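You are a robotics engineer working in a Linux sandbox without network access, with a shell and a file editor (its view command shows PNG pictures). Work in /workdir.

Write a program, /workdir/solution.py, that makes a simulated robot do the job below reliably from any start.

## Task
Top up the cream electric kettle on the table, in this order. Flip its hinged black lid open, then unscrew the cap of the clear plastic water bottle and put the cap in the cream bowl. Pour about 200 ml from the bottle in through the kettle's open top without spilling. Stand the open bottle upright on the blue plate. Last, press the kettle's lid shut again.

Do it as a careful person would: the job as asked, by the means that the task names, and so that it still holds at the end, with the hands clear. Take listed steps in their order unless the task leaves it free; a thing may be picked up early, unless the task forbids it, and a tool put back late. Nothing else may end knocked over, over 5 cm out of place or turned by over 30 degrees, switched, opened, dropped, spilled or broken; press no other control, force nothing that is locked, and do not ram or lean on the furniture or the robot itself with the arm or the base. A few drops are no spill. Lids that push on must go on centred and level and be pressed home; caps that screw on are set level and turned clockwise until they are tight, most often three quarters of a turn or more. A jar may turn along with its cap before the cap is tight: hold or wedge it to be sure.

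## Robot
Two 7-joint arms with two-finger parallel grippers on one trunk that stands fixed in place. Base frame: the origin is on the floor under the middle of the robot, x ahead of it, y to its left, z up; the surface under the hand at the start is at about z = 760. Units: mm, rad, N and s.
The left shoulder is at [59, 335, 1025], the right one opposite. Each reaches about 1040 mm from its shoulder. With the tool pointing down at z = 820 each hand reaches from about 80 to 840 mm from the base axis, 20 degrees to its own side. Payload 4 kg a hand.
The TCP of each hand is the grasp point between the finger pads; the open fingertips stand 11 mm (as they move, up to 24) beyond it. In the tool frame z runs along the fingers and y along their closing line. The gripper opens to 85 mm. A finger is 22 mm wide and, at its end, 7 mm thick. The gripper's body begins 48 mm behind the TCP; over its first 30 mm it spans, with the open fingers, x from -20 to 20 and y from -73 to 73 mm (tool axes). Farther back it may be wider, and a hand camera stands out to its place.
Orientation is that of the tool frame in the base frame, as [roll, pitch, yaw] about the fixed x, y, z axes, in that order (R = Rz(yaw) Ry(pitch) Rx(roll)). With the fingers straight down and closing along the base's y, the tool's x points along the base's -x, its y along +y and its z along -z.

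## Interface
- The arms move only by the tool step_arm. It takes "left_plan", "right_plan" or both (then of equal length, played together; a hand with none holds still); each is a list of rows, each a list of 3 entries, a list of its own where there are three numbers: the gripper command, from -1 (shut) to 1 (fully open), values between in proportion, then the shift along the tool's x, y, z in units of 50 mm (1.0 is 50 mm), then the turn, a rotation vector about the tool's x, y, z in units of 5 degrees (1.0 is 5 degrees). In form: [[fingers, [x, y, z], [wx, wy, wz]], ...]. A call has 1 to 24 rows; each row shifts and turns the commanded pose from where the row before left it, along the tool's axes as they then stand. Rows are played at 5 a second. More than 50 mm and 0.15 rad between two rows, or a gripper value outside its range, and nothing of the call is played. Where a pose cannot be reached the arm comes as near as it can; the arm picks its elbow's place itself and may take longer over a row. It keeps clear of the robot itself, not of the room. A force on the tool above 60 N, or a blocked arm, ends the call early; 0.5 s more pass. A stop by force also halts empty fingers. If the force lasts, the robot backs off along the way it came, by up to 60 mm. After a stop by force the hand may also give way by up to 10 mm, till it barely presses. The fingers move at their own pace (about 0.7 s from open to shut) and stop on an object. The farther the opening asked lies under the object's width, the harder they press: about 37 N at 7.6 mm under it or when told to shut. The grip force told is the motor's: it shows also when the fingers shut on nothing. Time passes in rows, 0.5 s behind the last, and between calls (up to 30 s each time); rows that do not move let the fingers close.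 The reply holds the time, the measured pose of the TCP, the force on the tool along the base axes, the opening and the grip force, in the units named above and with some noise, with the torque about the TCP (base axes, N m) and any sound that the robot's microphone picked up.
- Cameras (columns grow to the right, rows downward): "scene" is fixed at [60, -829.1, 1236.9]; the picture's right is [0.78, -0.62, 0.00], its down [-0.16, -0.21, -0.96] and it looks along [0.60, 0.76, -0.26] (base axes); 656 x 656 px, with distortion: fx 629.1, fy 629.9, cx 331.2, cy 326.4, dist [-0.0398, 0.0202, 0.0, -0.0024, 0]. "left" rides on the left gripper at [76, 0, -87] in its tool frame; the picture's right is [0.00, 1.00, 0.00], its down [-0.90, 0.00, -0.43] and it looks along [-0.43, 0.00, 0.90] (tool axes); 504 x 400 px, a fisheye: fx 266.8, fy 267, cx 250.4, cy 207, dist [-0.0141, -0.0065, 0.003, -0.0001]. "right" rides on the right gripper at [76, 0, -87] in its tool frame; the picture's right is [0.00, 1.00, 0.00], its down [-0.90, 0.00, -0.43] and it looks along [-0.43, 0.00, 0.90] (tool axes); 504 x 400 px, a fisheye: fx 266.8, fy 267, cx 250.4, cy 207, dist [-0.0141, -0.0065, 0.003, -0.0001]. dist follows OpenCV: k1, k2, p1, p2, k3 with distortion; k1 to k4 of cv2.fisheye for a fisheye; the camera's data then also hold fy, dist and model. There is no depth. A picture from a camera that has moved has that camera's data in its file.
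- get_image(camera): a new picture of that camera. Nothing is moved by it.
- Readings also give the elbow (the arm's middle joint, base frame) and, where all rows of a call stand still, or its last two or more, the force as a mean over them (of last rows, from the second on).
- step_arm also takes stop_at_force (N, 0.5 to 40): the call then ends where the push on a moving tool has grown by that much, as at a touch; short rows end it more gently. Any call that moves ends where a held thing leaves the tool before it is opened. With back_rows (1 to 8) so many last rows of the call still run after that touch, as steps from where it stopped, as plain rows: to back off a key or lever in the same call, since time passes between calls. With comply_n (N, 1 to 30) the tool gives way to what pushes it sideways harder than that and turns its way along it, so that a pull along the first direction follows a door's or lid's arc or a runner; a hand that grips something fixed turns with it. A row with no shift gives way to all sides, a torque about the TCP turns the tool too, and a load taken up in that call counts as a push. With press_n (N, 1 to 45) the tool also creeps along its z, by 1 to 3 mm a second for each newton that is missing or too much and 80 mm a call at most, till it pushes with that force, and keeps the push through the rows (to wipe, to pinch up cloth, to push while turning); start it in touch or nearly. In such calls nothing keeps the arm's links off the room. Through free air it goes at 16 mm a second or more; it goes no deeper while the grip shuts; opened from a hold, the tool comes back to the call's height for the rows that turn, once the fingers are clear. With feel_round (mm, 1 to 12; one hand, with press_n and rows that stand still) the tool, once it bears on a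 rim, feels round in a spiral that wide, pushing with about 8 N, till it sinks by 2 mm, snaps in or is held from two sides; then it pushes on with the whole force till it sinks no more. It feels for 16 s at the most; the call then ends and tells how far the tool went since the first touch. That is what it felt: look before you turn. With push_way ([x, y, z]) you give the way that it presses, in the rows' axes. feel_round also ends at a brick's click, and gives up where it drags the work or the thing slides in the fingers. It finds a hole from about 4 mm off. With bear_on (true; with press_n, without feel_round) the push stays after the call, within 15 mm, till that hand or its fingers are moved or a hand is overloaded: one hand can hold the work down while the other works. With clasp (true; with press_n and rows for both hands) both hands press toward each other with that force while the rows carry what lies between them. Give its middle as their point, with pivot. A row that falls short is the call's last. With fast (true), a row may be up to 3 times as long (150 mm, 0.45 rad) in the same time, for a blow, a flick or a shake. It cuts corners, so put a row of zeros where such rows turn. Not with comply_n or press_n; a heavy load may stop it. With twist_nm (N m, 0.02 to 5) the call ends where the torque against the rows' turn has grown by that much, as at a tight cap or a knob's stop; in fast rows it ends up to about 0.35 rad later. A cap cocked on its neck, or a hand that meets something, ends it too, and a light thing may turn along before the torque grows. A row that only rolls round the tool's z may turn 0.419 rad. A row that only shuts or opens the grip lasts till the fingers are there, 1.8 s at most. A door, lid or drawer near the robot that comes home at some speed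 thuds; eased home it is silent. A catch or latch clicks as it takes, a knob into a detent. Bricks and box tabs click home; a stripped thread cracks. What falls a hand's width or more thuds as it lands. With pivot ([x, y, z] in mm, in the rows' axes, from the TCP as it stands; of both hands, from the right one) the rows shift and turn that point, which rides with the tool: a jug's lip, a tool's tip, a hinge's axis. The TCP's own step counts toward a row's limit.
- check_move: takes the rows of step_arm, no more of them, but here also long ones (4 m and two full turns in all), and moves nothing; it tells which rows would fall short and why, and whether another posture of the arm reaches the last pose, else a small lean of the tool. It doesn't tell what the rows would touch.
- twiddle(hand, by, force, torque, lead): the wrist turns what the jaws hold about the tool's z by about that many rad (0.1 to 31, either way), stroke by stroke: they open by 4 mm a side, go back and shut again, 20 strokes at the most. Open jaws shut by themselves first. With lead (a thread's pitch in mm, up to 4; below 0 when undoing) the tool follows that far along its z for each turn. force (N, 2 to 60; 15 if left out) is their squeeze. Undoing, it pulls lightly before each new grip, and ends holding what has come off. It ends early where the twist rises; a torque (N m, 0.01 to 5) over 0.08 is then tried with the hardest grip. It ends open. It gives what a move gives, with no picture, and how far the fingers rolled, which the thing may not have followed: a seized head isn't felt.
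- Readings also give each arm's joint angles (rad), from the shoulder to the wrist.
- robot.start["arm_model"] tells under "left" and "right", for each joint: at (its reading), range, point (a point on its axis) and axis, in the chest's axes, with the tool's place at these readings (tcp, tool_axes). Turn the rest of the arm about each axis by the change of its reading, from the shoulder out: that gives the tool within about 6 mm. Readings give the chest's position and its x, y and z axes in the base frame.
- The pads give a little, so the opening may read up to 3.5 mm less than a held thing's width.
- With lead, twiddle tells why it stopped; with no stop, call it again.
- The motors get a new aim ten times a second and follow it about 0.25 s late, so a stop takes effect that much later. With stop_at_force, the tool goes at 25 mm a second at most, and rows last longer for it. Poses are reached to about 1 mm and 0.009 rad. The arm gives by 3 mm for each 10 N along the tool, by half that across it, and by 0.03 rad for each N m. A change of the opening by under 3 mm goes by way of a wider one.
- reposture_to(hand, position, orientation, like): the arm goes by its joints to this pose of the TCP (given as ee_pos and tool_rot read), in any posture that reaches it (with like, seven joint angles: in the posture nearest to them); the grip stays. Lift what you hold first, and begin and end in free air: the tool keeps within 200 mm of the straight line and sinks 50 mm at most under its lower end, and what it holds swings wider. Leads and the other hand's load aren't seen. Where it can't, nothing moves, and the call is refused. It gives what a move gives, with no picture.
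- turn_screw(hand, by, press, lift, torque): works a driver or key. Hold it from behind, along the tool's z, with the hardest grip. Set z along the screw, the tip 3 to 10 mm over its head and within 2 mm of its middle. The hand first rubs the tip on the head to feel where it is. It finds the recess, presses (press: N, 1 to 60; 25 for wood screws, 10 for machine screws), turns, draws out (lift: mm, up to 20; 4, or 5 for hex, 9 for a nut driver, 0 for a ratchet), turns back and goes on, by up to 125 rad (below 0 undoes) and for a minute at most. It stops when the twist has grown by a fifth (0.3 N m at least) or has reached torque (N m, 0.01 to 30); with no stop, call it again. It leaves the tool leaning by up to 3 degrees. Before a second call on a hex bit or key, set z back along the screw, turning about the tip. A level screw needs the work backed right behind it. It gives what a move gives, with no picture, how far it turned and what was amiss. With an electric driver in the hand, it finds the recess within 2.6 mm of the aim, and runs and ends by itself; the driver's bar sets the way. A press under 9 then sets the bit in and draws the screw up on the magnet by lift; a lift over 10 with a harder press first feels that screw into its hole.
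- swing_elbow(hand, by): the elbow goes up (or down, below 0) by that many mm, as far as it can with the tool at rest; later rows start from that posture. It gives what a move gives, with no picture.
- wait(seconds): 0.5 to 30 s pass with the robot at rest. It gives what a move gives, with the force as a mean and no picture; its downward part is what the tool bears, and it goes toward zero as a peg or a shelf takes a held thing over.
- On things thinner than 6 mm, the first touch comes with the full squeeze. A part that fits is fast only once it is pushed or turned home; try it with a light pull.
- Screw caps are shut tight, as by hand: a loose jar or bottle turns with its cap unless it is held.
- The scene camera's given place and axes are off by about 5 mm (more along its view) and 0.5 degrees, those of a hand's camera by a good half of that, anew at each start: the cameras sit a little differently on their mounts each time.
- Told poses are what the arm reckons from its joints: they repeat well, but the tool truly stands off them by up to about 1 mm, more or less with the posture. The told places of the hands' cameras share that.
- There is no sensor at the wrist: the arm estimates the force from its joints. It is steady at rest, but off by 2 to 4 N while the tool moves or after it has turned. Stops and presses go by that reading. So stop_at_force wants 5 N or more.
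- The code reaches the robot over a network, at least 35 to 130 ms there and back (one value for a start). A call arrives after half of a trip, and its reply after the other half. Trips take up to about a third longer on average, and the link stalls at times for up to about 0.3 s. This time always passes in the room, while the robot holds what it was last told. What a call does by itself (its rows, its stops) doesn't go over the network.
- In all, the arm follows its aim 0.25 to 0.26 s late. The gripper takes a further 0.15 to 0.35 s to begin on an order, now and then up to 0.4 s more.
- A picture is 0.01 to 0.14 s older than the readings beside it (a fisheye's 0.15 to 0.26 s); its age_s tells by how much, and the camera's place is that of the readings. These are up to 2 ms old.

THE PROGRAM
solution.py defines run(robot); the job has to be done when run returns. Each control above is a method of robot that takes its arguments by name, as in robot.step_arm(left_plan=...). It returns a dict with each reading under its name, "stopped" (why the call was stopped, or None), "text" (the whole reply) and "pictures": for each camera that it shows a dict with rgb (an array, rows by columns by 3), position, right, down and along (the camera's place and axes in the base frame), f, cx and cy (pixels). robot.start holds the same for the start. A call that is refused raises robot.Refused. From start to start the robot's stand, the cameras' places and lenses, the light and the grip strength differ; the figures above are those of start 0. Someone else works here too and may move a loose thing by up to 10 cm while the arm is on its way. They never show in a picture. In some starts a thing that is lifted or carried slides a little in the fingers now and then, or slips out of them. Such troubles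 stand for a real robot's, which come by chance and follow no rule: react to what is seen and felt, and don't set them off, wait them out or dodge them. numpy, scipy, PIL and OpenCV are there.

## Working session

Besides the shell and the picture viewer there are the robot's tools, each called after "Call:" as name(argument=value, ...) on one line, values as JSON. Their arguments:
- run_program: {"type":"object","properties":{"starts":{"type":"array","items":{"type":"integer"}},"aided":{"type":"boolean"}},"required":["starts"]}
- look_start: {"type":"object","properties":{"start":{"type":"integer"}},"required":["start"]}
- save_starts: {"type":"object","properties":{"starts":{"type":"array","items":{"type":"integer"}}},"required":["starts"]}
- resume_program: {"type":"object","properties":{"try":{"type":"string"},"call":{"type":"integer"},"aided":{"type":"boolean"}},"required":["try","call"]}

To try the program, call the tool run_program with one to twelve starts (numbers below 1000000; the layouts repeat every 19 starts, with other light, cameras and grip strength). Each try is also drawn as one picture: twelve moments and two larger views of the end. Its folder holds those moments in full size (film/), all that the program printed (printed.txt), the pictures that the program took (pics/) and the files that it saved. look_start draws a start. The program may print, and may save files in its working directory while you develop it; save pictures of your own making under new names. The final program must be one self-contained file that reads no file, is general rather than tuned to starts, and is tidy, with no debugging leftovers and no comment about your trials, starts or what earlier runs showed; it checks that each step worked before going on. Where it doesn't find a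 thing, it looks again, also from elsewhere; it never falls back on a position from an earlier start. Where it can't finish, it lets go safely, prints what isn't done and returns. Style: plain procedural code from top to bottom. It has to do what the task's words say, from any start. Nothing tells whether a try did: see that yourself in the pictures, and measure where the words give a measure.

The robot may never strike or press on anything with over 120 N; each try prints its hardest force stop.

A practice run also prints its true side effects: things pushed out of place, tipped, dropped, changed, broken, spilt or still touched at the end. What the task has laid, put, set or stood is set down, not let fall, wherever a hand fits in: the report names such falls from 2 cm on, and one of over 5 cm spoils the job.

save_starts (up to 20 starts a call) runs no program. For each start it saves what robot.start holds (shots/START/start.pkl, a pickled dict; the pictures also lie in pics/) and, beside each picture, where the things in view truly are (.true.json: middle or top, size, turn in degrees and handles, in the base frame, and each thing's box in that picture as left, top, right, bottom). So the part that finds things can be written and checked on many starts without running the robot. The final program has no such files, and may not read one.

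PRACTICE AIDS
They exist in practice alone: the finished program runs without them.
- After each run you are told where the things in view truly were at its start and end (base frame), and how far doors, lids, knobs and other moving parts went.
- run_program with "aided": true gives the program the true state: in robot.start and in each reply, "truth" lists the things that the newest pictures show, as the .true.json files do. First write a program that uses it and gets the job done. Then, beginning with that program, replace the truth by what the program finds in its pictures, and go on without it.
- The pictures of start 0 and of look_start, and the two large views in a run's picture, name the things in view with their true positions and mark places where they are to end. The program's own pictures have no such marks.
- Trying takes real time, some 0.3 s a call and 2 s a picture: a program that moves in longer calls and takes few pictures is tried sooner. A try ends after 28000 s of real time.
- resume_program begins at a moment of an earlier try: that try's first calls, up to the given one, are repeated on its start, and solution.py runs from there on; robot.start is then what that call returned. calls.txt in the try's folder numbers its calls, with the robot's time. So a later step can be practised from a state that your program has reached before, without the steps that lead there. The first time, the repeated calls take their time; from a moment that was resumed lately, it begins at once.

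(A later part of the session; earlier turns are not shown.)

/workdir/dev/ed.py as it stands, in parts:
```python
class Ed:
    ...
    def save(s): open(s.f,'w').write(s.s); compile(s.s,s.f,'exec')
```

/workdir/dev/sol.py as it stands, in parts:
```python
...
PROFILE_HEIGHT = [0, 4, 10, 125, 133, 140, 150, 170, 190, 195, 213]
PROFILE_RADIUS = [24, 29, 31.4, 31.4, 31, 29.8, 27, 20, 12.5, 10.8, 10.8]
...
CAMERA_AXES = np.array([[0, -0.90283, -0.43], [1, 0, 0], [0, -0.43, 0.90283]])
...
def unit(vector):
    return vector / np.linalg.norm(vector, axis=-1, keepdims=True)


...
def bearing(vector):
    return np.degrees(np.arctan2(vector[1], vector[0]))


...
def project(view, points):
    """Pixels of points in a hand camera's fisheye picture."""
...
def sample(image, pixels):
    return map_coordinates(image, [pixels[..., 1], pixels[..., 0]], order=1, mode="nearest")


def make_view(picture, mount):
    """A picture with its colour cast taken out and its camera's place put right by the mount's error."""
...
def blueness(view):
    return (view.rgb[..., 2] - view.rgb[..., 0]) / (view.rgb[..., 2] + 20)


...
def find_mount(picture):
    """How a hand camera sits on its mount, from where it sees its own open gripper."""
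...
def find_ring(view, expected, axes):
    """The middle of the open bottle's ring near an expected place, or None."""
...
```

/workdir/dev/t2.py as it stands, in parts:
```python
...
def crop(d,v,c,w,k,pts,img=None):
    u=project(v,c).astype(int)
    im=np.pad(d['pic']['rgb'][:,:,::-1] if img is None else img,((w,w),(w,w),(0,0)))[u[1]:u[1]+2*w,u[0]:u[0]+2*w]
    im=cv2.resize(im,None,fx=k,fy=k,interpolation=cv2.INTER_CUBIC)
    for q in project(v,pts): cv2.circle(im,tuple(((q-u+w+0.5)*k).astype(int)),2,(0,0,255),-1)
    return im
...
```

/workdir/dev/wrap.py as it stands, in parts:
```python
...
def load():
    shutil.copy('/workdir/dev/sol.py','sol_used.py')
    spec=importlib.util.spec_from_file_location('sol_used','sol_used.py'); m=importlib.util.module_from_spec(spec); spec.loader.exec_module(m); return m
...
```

View /workdir/dev/levels.png

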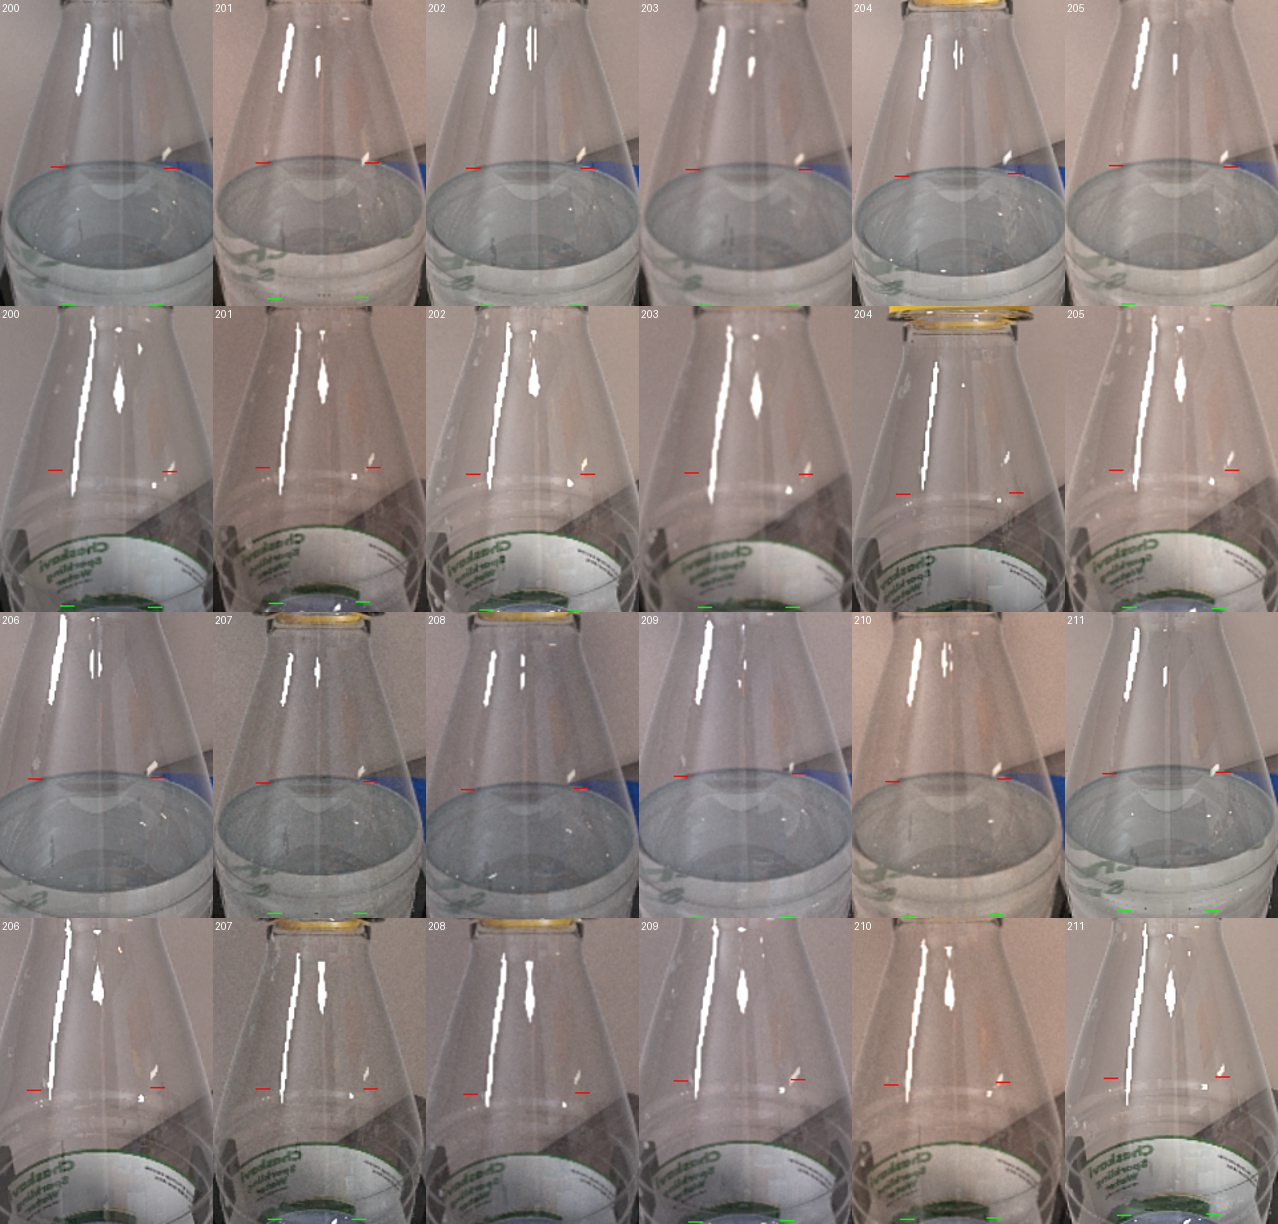

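```bash
cd /workdir && cat > dev/chk2.py <<'E'
import sys,glob,json,re,numpy as np,cv2
from PIL import Image
sys.path.insert(0,'/workdir/dev'); import sol
from sol import *
def pic(f):
    j=json.load(open(f[:-4]+'.json')); j={k:(np.array(v) if isinstance(v,list) else v) for k,v in j.items()}
    j['rgb']=np.array(Image.open(f).convert('RGB')); return j
def prof(view,foot,up):
    away = unit(np.cross(up, np.cross(foot - view.position, up)))
    height, angle = np.meshgrid(np.arange(175, 45, -0.5), np.radians(np.arange(-30, 31, 3)), indexing="ij")
    radius = np.interp(height, PROFILE_HEIGHT, PROFILE_RADIUS)[..., None]
    wall = (foot + height[..., None] * up + radius * (np.cos(angle)[..., None] * away + np.sin(angle)[..., None] * np.cross(up, away)))
    tint = np.median(sample(np.clip(blueness(view), -0.1, 0.15), project(view, wall)), axis=1)
    span = 14
    return height[span:-span,0],np.array([np.mean(tint[i:i + span]) - np.median(tint[i - span:i]) for i in range(span, len(tint) - span)]),tint[span:-span]
out=[]
for d in sorted(sum((glob.glob('/workdir/runs/%s_start*'%a) for a in sys.argv[1:]),[])):
    if not glob.glob(d+'/pics/000_left.png'): continue
    mount=sol.find_mount(pic(d+'/pics/000_left.png')); res=[]
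    for f in sorted(glob.glob(d+'/pics/*_left.png'))[1:]:
        p=pic(f); v=sol.make_view(p,mount)
        tool=np.column_stack([p['right'],p['down'],p['along']])@sol.CAMERA_AXES.T
        if tool[2,0]<0.995 or abs(bearing(tool[:,2]))>12: continue
        tcp=p['position']-tool@sol.CAMERA_PLACE
        ring=sol.find_ring(v,tcp+90*tool[:,0],np.eye(3))
        if ring is None or np.linalg.norm(ring-tcp-90*tool[:,0])>9: continue
        h,r,t=prof(v,ring-200*Z,Z); b=r.argmax(); o=np.where(np.abs(h-h[b])>10,r,-1); s=o.argmax()
        res.append('%s %.0f:%.3f | %.0f:%.3f'%(f[-12:-9],h[b],r[b],h[s],r[s])); out.append((d[-3:],h,r,t))
    print(d[-12:],' ;  '.join(res))
import pickle; pickle.dump(out,open('/tmp/prof.pkl','wb'))
E
python3 dev/chk2.py 022 029
```

```text
022_start100 099 138:0.077 | 83:0.012 ;  115 72:0.149 | 103:0.007 ;  120 71:0.147 | 128:0.006
022_start101 099 138:0.098 | 76:0.016 ;  115 76:0.187 | 116:0.021 ;  120 76:0.187 | 116:0.020
022_start102 098 139:0.082 | 52:0.032 ;  114 76:0.139 | 115:0.009 ;  119 76:0.140 | 115:0.011
022_start103 098 139:0.088 | 81:0.012 ;  114 72:0.112 | 114:0.010 ;  119 71:0.112 | 82:0.018
022_start104 096 139:0.088 | 102:0.010 ;  112 78:0.154 | 116:0.022 ;  118 77:0.156 | 116:0.021
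022_start105 097 139:0.087 | 52:0.041 ;  113 74:0.164 | 104:0.007 ;  118 76:0.145 | 120:0.011
022_start106 108 139:0.085 | 128:0.013 ;  112 140:0.088 | 80:0.011 ;  128 74:0.121 | 116:0.020 ;  133 72:0.127 | 116:0.018
022_start107 096 140:0.094 | 52:0.023 ;  112 75:0.129 | 116:0.015 ;  118 75:0.126 | 116:0.014
022_start108 109 139:0.083 | 84:0.013 ;  114 139:0.080 | 86:0.016
022_start109 098 138:0.087 | 52:0.032 ;  114 78:0.112 | 108:0.013 ;  119 77:0.111 | 116:0.020
022_start110 098 139:0.085 | 127:0.011 ;  114 72:0.134 | 116:0.019 ;  119 72:0.138 | 117:0.011
022_start111 097 139:0.095 | 128:0.012 ;  113 76:0.118 | 92:0.017 ;  119 76:0.123 | 91:0.014
029_start200 097 140:0.105 | 54:0.024 ;  173 72:0.105 | 117:0.019 ;  179 71:0.108 | 117:0.021
029_start201 100 139:0.080 | 52:0.022 ;  127 76:0.145 | 110:0.011 ;  134 74:0.152 | 106:0.011
029_start202 100 140:0.091 | 128:0.013 ;  128 74:0.119 | 116:0.017 ;  135 74:0.122 | 116:0.017
029_start203 149 138:0.085 | 126:0.012 ;  175 70:0.143 | 117:0.008 ;  181 69:0.143 | 116:0.011
029_start204 099 140:0.097 | 53:0.026 ;  126 76:0.194 | 120:0.024 ;  132 76:0.190 | 120:0.020
029_start205 099 139:0.076 | 128:0.011 ;  126 75:0.137 | 114:0.012 ;  133 75:0.134 | 115:0.011
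029_start206 098 139:0.091 | 77:0.014 ;  126 74:0.156 | 116:0.009 ;  132 74:0.156 | 116:0.010
029_start207 099 139:0.091 | 52:0.015 ;  126 76:0.138 | 116:0.023 ;  133 74:0.139 | 116:0.020
029_start208 100 138:0.099 | 126:0.013 ;  127 76:0.180 | 117:0.016 ;  134 75:0.175 | 116:0.016
029_start209 099 139:0.091 | 52:0.028 ;  127 78:0.105 | 116:0.018 ;  133 78:0.107 | 116:0.014
029_start210 097 138:0.079 | 52:0.014 ;  125 72:0.109 | 82:0.013 ;  131 70:0.111 | 81:0.036
029_start211 099 139:0.081 | 52:0.013 ;  126 72:0.163 | 92:0.013 ;  133 72:0.150 | 92:0.012
```

Call:
run_program(starts=[5130,7771,12345,23456,40404,98765,123456,314159,500001,654321,777777,999983])

```text
start 5130: the program ran to its end; ended at 261 s after 150 calls; force stops 0; side effects: none; picture: runs/030_start5130/film.png
truly, at the start (base frame, mm): electric kettle lid middle [619.0, 133.0, 959.0], turned to -0.0 degrees (shut 0.0, open 82.0); water bottle middle [590.0, -120.0, 866.0], turned 90.0 degrees; electric kettle middle [620.0, 161.0, 858.0], turned 90.0 degrees; side plate middle [710.0, -330.0, 770.0], turned 90.0 degrees; lid middle [590.0, -120.0, 970.0], turned 90.0 degrees; cereal bowl middle [490.0, -300.0, 794.0], turned 90.0 degrees
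truly, at the end (base frame, mm): electric kettle lid middle [619.0, 135.0, 959.0], turned to -0.0 degrees (shut 0.0, open 82.0); water bottle middle [704.0, -329.0, 873.0], turned 85.0 degrees; electric kettle middle [620.0, 163.0, 858.0], turned 90.0 degrees; side plate middle [710.0, -330.0, 770.0], turned 90.0 degrees; cereal bowl middle [490.0, -300.0, 794.0], turned 90.0 degrees; lid middle [487.0, -300.0, 774.0], turned -26.0 degrees
truly, parts that move: electric kettle lid turns from 0 (shut) to 82 (open) degrees: -0 at the start, -0 to 82 on the way, -0 at the end; electric kettle switch turns from 0 (shut) to 14 (open) degrees: -0 at the start, -0 to -0 on the way, 0 at the end
Poured about 197 ml.
The kettle is topped up.

start 7771: the program ran to its end; ended at 252 s after 148 calls; force stops 0; side effects: none; picture: runs/030_start7771/film.png
truly, at the start (base frame, mm): electric kettle lid middle [619.0, 134.0, 959.0], turned to -0.0 degrees (shut 0.0, open 82.0); water bottle middle [590.0, -120.0, 866.0], turned 90.0 degrees; electric kettle middle [620.0, 162.0, 858.0], turned 90.0 degrees; side plate middle [710.0, -330.0, 770.0], turned 90.0 degrees; lid middle [590.0, -120.0, 970.0], turned 90.0 degrees; cereal bowl middle [490.0, -300.0, 794.0], turned 90.0 degrees
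truly, at the end (base frame, mm): electric kettle lid middle [619.0, 135.0, 959.0], turned to -0.0 degrees (shut 0.0, open 82.0); water bottle middle [706.0, -330.0, 873.0], turned 85.0 degrees; electric kettle middle [619.0, 163.0, 858.0], turned 90.0 degrees; side plate middle [710.0, -330.0, 770.0], turned 90.0 degrees; cereal bowl middle [490.0, -300.0, 794.0], turned 90.0 degrees; lid middle [489.0, -300.0, 774.0], turned -26.0 degrees
truly, parts that move: electric kettle lid turns from 0 (shut) to 82 (open) degrees: -0 at the start, -0 to 82 on the way, -0 at the end; electric kettle switch turns from 0 (shut) to 14 (open) degrees: -0 at the start, -0 to -0 on the way, 0 at the end
Poured about 194 ml.
The kettle is topped up.

start 12345: the program ran to its end; ended at 252 s after 149 calls; force stops 0; side effects: none; picture: runs/030_start12345/film.png
truly, at the start (base frame, mm): electric kettle lid middle [569.0, 184.0, 959.0], turned to -0.0 degrees (shut 0.0, open 82.0); water bottle middle [540.0, -70.0, 866.0], turned 90.0 degrees; electric kettle middle [570.0, 212.0, 858.0], turned 90.0 degrees; side plate middle [660.0, -280.0, 770.0], turned 90.0 degrees; lid middle [540.0, -70.0, 970.0], turned 90.0 degrees; cereal bowl middle [440.0, -250.0, 794.0], turned 90.0 degrees
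truly, at the end (base frame, mm): electric kettle lid middle [569.0, 184.0, 959.0], turned to -0.0 degrees (shut 0.0, open 82.0); water bottle middle [653.0, -285.0, 873.0], turned 89.0 degrees; electric kettle middle [569.0, 212.0, 858.0], turned 90.0 degrees; side plate middle [660.0, -280.0, 770.0], turned 90.0 degrees; cereal bowl middle [440.0, -250.0, 794.0], turned 90.0 degrees; lid middle [438.0, -251.0, 774.0], turned -17.0 degrees; electric kettle switch middle [666.0, 236.0, 782.0], turned to 0.0 degrees (shut 0.0, open 14.0)
truly, parts that move: electric kettle lid turns from 0 (shut) to 82 (open) degrees: -0 at the start, -0 to 82 on the way, -0 at the end; electric kettle switch turns from 0 (shut) to 14 (open) degrees: -0 at the start, -0 to -0 on the way, 0 at the end
Poured about 216 ml.
The kettle is topped up.

start 23456: the program ran to its end; ended at 251 s after 149 calls; force stops 0; side effects: none; picture: runs/030_start23456/film.png
truly, at the start (base frame, mm): electric kettle lid middle [569.0, 184.0, 959.0], turned to -0.0 degrees (shut 0.0, open 82.0); water bottle middle [540.0, -70.0, 866.0], turned 90.0 degrees; electric kettle middle [570.0, 212.0, 858.0], turned 90.0 degrees; side plate middle [660.0, -280.0, 770.0], turned 90.0 degrees; lid middle [540.0, -70.0, 970.0], turned 90.0 degrees; cereal bowl middle [440.0, -250.0, 794.0], turned 90.0 degrees
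truly, at the end (base frame, mm): electric kettle lid middle [569.0, 184.0, 959.0], turned to -0.0 degrees (shut 0.0, open 82.0); water bottle middle [656.0, -280.0, 873.0], turned 84.0 degrees; electric kettle middle [570.0, 212.0, 858.0], turned 89.0 degrees; side plate middle [660.0, -280.0, 770.0], turned 90.0 degrees; cereal bowl middle [440.0, -250.0, 794.0], turned 90.0 degrees; lid middle [438.0, -251.0, 774.0], turned -17.0 degrees; electric kettle switch middle [666.0, 235.0, 782.0], turned to 0.0 degrees (shut 0.0, open 14.0)
truly, parts that move: electric kettle lid turns from 0 (shut) to 82 (open) degrees: -0 at the start, -0 to 82 on the way, -0 at the end; electric kettle switch turns from 0 (shut) to 14 (open) degrees: -0 at the start, -0 to -0 on the way, 0 at the end
Poured about 195 ml.
The kettle is topped up.

start 40404: the program ran to its end; ended at 256 s after 149 calls; force stops 0; side effects: none; picture: runs/030_start40404/film.png
truly, at the start (base frame, mm): electric kettle lid middle [569.0, 184.0, 959.0], turned to -0.0 degrees (shut 0.0, open 82.0); water bottle middle [540.0, -70.0, 866.0], turned 90.0 degrees; electric kettle middle [570.0, 212.0, 858.0], turned 90.0 degrees; side plate middle [660.0, -280.0, 770.0], turned 90.0 degrees; lid middle [540.0, -70.0, 970.0], turned 90.0 degrees; cereal bowl middle [440.0, -250.0, 794.0], turned 90.0 degrees
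truly, at the end (base frame, mm): electric kettle lid middle [569.0, 184.0, 959.0], turned to -0.0 degrees (shut 0.0, open 82.0); water bottle middle [654.0, -280.0, 873.0], turned 85.0 degrees; electric kettle middle [570.0, 212.0, 858.0], turned 90.0 degrees; side plate middle [660.0, -280.0, 770.0], turned 90.0 degrees; cereal bowl middle [440.0, -250.0, 794.0], turned 90.0 degrees; lid middle [439.0, -250.0, 774.0], turned -17.0 degrees; electric kettle switch middle [666.0, 237.0, 782.0], turned to 0.0 degrees (shut 0.0, open 14.0)
truly, parts that move: electric kettle lid turns from 0 (shut) to 82 (open) degrees: -0 at the start, -0 to 82 on the way, -0 at the end; electric kettle switch turns from 0 (shut) to 14 (open) degrees: -0 at the start, -0 to -0 on the way, 0 at the end
Poured about 194 ml.
The kettle is topped up.

start 98765: the program ran to its end; ended at 264 s after 149 calls; force stops 0; side effects: none; picture: runs/030_start98765/film.png
truly, at the start (base frame, mm): electric kettle lid middle [619.0, 134.0, 959.0], turned to -0.0 degrees (shut 0.0, open 82.0); water bottle middle [590.0, -120.0, 866.0], turned 90.0 degrees; electric kettle middle [620.0, 162.0, 858.0], turned 90.0 degrees; side plate middle [710.0, -330.0, 770.0], turned 90.0 degrees; lid middle [590.0, -120.0, 970.0], turned 90.0 degrees; cereal bowl middle [490.0, -300.0, 794.0], turned 90.0 degrees
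truly, at the end (base frame, mm): electric kettle lid middle [620.0, 135.0, 959.0], turned to -0.0 degrees (shut 0.0, open 82.0); water bottle middle [708.0, -332.0, 873.0], turned 89.0 degrees; electric kettle middle [621.0, 163.0, 858.0], turned 89.0 degrees; side plate middle [710.0, -330.0, 770.0], turned 90.0 degrees; cereal bowl middle [490.0, -300.0, 794.0], turned 90.0 degrees; lid middle [489.0, -299.0, 774.0], turned -25.0 degrees
truly, parts that move: electric kettle lid turns from 0 (shut) to 82 (open) degrees: -0 at the start, -0 to 82 on the way, -0 at the end; electric kettle switch turns from 0 (shut) to 14 (open) degrees: -0 at the start, -0 to -0 on the way, 0 at the end
Poured about 194 ml.
The kettle is topped up.

start 123456: the program ran to its end; ended at 260 s after 149 calls; force stops 0; side effects: none; picture: runs/030_start123456/film.png
truly, at the start (base frame, mm): electric kettle lid middle [619.0, 183.0, 959.0], turned to -0.0 degrees (shut 0.0, open 82.0); water bottle middle [590.0, -70.0, 866.0], turned 90.0 degrees; electric kettle middle [620.0, 211.0, 858.0], turned 90.0 degrees; side plate middle [710.0, -280.0, 770.0], turned 90.0 degrees; lid middle [590.0, -70.0, 970.0], turned 90.0 degrees; cereal bowl middle [490.0, -250.0, 794.0], turned 90.0 degrees
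truly, at the end (base frame, mm): electric kettle lid middle [619.0, 184.0, 959.0], turned to -0.0 degrees (shut 0.0, open 82.0); water bottle middle [704.0, -279.0, 873.0], turned 79.0 degrees; electric kettle middle [620.0, 212.0, 858.0], turned 90.0 degrees; side plate middle [710.0, -280.0, 770.0], turned 90.0 degrees; cereal bowl middle [490.0, -250.0, 794.0], turned 90.0 degrees; lid middle [489.0, -250.0, 774.0], turned -18.0 degrees
truly, parts that move: electric kettle lid turns from 0 (shut) to 82 (open) degrees: -0 at the start, -0 to 82 on the way, -0 at the end; electric kettle switch turns from 0 (shut) to 14 (open) degrees: -0 at the start, -0 to -0 on the way, 0 at the end
Poured about 196 ml.
The kettle is topped up.

start 314159: the program ran to its end; ended at 337 s after 193 calls; force stops 0; side effects: none; picture: runs/030_start314159/film.png
truly, at the start (base frame, mm): electric kettle lid middle [619.0, 183.0, 959.0], turned to -0.0 degrees (shut 0.0, open 82.0); water bottle middle [590.0, -70.0, 866.0], turned 90.0 degrees; electric kettle middle [620.0, 211.0, 858.0], turned 90.0 degrees; side plate middle [710.0, -280.0, 770.0], turned 90.0 degrees; lid middle [590.0, -70.0, 970.0], turned 90.0 degrees; cereal bowl middle [490.0, -250.0, 794.0], turned 90.0 degrees
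truly, at the end (base frame, mm): electric kettle lid middle [618.0, 183.0, 959.0], turned to -0.0 degrees (shut 0.0, open 82.0); water bottle middle [709.0, -277.0, 873.0], turned 58.0 degrees; electric kettle middle [619.0, 211.0, 858.0], turned 90.0 degrees; side plate middle [710.0, -280.0, 770.0], turned 90.0 degrees; cereal bowl middle [490.0, -250.0, 794.0], turned 90.0 degrees; lid middle [487.0, -248.0, 774.0], turned -18.0 degrees
truly, parts that move: electric kettle lid turns from 0 (shut) to 82 (open) degrees: -0 at the start, -0 to 82 on the way, -0 at the end; electric kettle switch turns from 0 (shut) to 14 (open) degrees: -0 at the start, -0 to -0 on the way, 0 at the end
The bottle has slid by 14 mm and is taken anew.
Poured about 208 ml.
The kettle is topped up.

start 500001: the program ran to its end; ended at 267 s after 150 calls; force stops 0; side effects: none; picture: runs/030_start500001/film.png
truly, at the start (base frame, mm): electric kettle lid middle [569.0, 183.0, 959.0], turned to -0.0 degrees (shut 0.0, open 82.0); water bottle middle [540.0, -70.0, 866.0], turned 90.0 degrees; electric kettle middle [570.0, 211.0, 858.0], turned 90.0 degrees; side plate middle [660.0, -280.0, 770.0], turned 90.0 degrees; lid middle [540.0, -70.0, 970.0], turned 90.0 degrees; cereal bowl middle [440.0, -250.0, 794.0], turned 90.0 degrees
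truly, at the end (base frame, mm): electric kettle lid middle [570.0, 185.0, 959.0], turned to -0.0 degrees (shut 0.0, open 82.0); water bottle middle [654.0, -281.0, 873.0], turned 88.0 degrees; electric kettle middle [572.0, 213.0, 858.0], turned 88.0 degrees; side plate middle [660.0, -280.0, 770.0], turned 90.0 degrees; cereal bowl middle [440.0, -250.0, 794.0], turned 90.0 degrees; lid middle [439.0, -251.0, 774.0], turned -18.0 degrees; electric kettle switch middle [669.0, 235.0, 782.0], turned to 0.0 degrees (shut 0.0, open 14.0)
truly, parts that move: electric kettle lid turns from 0 (shut) to 82 (open) degrees: -0 at the start, -0 to 82 on the way, -0 at the end; electric kettle switch turns from 0 (shut) to 14 (open) degrees: -0 at the start, -0 to -0 on the way, 0 at the end
Poured about 197 ml.
The kettle is topped up.

start 654321: the program ran to its end; ended at 249 s after 148 calls; force stops 0; side effects: none; picture: runs/030_start654321/film.png
truly, at the start (base frame, mm): electric kettle lid middle [619.0, 184.0, 959.0], turned to -0.0 degrees (shut 0.0, open 82.0); water bottle middle [590.0, -70.0, 866.0], turned 90.0 degrees; electric kettle middle [620.0, 212.0, 858.0], turned 90.0 degrees; side plate middle [710.0, -280.0, 770.0], turned 90.0 degrees; lid middle [590.0, -70.0, 970.0], turned 90.0 degrees; cereal bowl middle [490.0, -250.0, 794.0], turned 90.0 degrees
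truly, at the end (base frame, mm): electric kettle lid middle [618.0, 184.0, 959.0], turned to -0.0 degrees (shut 0.0, open 82.0); water bottle middle [705.0, -282.0, 873.0], turned 80.0 degrees; electric kettle middle [619.0, 212.0, 858.0], turned 90.0 degrees; side plate middle [710.0, -280.0, 770.0], turned 90.0 degrees; cereal bowl middle [490.0, -250.0, 794.0], turned 90.0 degrees; lid middle [488.0, -249.0, 774.0], turned -18.0 degrees
truly, parts that move: electric kettle lid turns from 0 (shut) to 82 (open) degrees: -0 at the start, -0 to 82 on the way, -0 at the end; electric kettle switch turns from 0 (shut) to 14 (open) degrees: -0 at the start, -0 to -0 on the way, 0 at the end
Poured about 198 ml.
The kettle is topped up.

start 777777: the program ran to its end; ended at 251 s after 149 calls; force stops 0; side effects: none; picture: runs/030_start777777/film.png
truly, at the start (base frame, mm): electric kettle lid middle [569.0, 183.0, 959.0], turned to -0.0 degrees (shut 0.0, open 82.0); water bottle middle [540.0, -70.0, 866.0], turned 90.0 degrees; electric kettle middle [570.0, 211.0, 858.0], turned 90.0 degrees; side plate middle [660.0, -280.0, 770.0], turned 90.0 degrees; lid middle [540.0, -70.0, 970.0], turned 90.0 degrees; cereal bowl middle [440.0, -250.0, 794.0], turned 90.0 degrees
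truly, at the end (base frame, mm): electric kettle lid middle [569.0, 183.0, 959.0], turned to -0.0 degrees (shut 0.0, open 82.0); water bottle middle [656.0, -280.0, 873.0], turned 84.0 degrees; electric kettle middle [570.0, 211.0, 858.0], turned 90.0 degrees; side plate middle [660.0, -280.0, 770.0], turned 90.0 degrees; cereal bowl middle [440.0, -250.0, 794.0], turned 90.0 degrees; lid middle [437.0, -250.0, 774.0], turned -17.0 degrees; electric kettle switch middle [666.0, 235.0, 782.0], turned to 0.0 degrees (shut 0.0, open 14.0)
truly, parts that move: electric kettle lid turns from 0 (shut) to 82 (open) degrees: -0 at the start, -0 to 82 on the way, -0 at the end; electric kettle switch turns from 0 (shut) to 14 (open) degrees: -0 at the start, -0 to -0 on the way, 0 at the end
Poured about 191 ml.
The kettle is topped up.

start 999983: the program ran to its end; ended at 251 s after 148 calls; force stops 0; side effects: none; picture: runs/030_start999983/film.png
truly, at the start (base frame, mm): electric kettle lid middle [619.0, 183.0, 959.0], turned to -0.0 degrees (shut 0.0, open 82.0); water bottle middle [590.0, -70.0, 866.0], turned 90.0 degrees; electric kettle middle [620.0, 211.0, 858.0], turned 90.0 degrees; side plate middle [710.0, -280.0, 770.0], turned 90.0 degrees; lid middle [590.0, -70.0, 970.0], turned 90.0 degrees; cereal bowl middle [490.0, -250.0, 794.0], turned 90.0 degrees
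truly, at the end (base frame, mm): electric kettle lid middle [618.0, 184.0, 959.0], turned to -0.0 degrees (shut 0.0, open 82.0); water bottle middle [707.0, -281.0, 873.0], turned 84.0 degrees; electric kettle middle [619.0, 212.0, 858.0], turned 90.0 degrees; side plate middle [710.0, -280.0, 770.0], turned 90.0 degrees; cereal bowl middle [490.0, -250.0, 794.0], turned 90.0 degrees; lid middle [487.0, -251.0, 774.0], turned -19.0 degrees
truly, parts that move: electric kettle lid turns from 0 (shut) to 82 (open) degrees: -0 at the start, -0 to 82 on the way, -0 at the end; electric kettle switch turns from 0 (shut) to 14 (open) degrees: -0 at the start, -0 to -0 on the way, 0 at the end
Poured about 202 ml.
The kettle is topped up.
```

```bash
cd /workdir && python3 dev/chk2.py 030 && python3 - <<'E'
import glob,numpy as np,ast,re
from PIL import Image,ImageDraw
t=[]
for d in sorted(glob.glob('runs/029_start*')+glob.glob('runs/030_start*')):
    im=Image.open(d+'/film.png').convert('RGB').crop((215,700,515,990)).resize((240,232)); ImageDraw.Draw(im).text((3,3),d.split('start')[1],fill='red'); t.append(np.array(im))
Image.fromarray(np.vstack([np.hstack(t[i:i+6]) for i in range(0,24,6)])).save('dev/ends.png')
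s=open('solution.py').read(); tree=ast.parse(s)
names=[n.name for n in tree.body if isinstance(n,(ast.FunctionDef,ast.ClassDef))]+[x.id for n in tree.body if isinstance(n,ast.Assign) for x in ast.walk(n.targets[0]) if isinstance(x,ast.Name)]
print('unused',[n for n in names if len(re.findall(r'\b'+n+r'\b',s))<2],'longest',max(map(len,s.split('\n'))))
E
cmp solution.py runs/030_start5130/solution.py && cmp solution.py runs/029_start200/solution.py && echo same file; grep -n -i -E "debug|truth|aided|open\(|earlier" solution.py; grep -n "print(" solution.py
```

```text
0_start12345 097 138:0.083 | 52:0.021 ;  125 72:0.115 | 116:0.018 ;  131 72:0.109 | 116:0.016
_start123456 097 139:0.095 | 52:0.024 ;  125 76:0.133 | 136:0.011 ;  132 76:0.128 | 136:0.010
0_start23456 097 139:0.095 | 52:0.016 ;  125 76:0.124 | 116:0.016 ;  131 76:0.135 | 116:0.017
_start314159 149 139:0.080 | 78:0.015 ;  176 75:0.166 | 117:0.013 ;  182 74:0.152 | 118:0.018
0_start40404 097 140:0.098 | 53:0.025 ;  125 76:0.105 | 90:0.016 ;  132 72:0.106 | 116:0.025
_start500001 099 139:0.096 | 53:0.020 ;  127 76:0.131 | 102:0.016 ;  133 77:0.120 | 102:0.011
30_start5130 100 139:0.092 | 57:0.016 ;  128 76:0.135 | 92:0.010 ;  134 75:0.130 | 92:0.010
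_start654321 097 138:0.083 | 52:0.022 ;  124 75:0.128 | 92:0.014 ;  131 74:0.124 | 92:0.018
30_start7771 098 140:0.090 | 54:0.013 ;  125 77:0.138 | 116:0.011 ;  132 77:0.128 | 92:0.010
_start777777 097 138:0.089 | 52:0.032 ;  125 76:0.105 | 102:0.014 ;  131 76:0.094 | 116:0.017
0_start98765 100 140:0.089 | 54:0.018 ;  127 78:0.158 | 120:0.008 ;  133 78:0.156 | 120:0.009
_start999983 097 139:0.098 | 52:0.036 ;  124 78:0.179 | 106:0.011 ;  130 78:0.162 | 120:0.014
unused ['run'] longest 119
same file
835:        print(f"The bottle has slid by {np.linalg.norm(slide(job)):.0f} mm and is taken anew.")
1140:                print(f"Poured about {job.full - volume:.0f} ml.")
1205:        print("Trouble:", trouble)
1227:            print("Not done:", "; ".join(name for name, _ in steps[number:]))
1229:    print("The kettle is topped up.")
```

View /workdir/dev/ends.png

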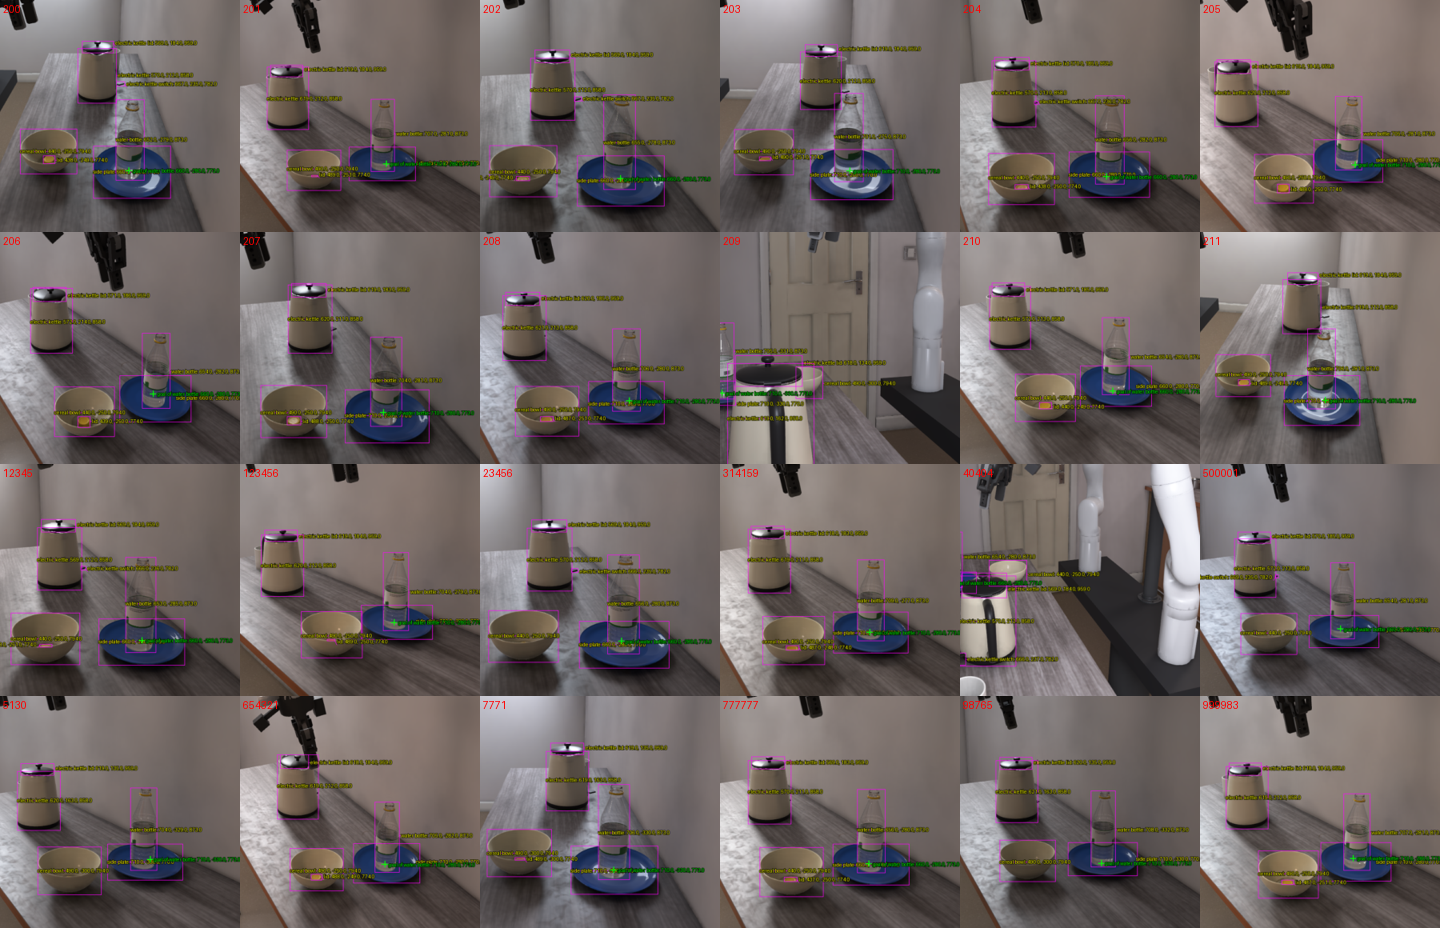

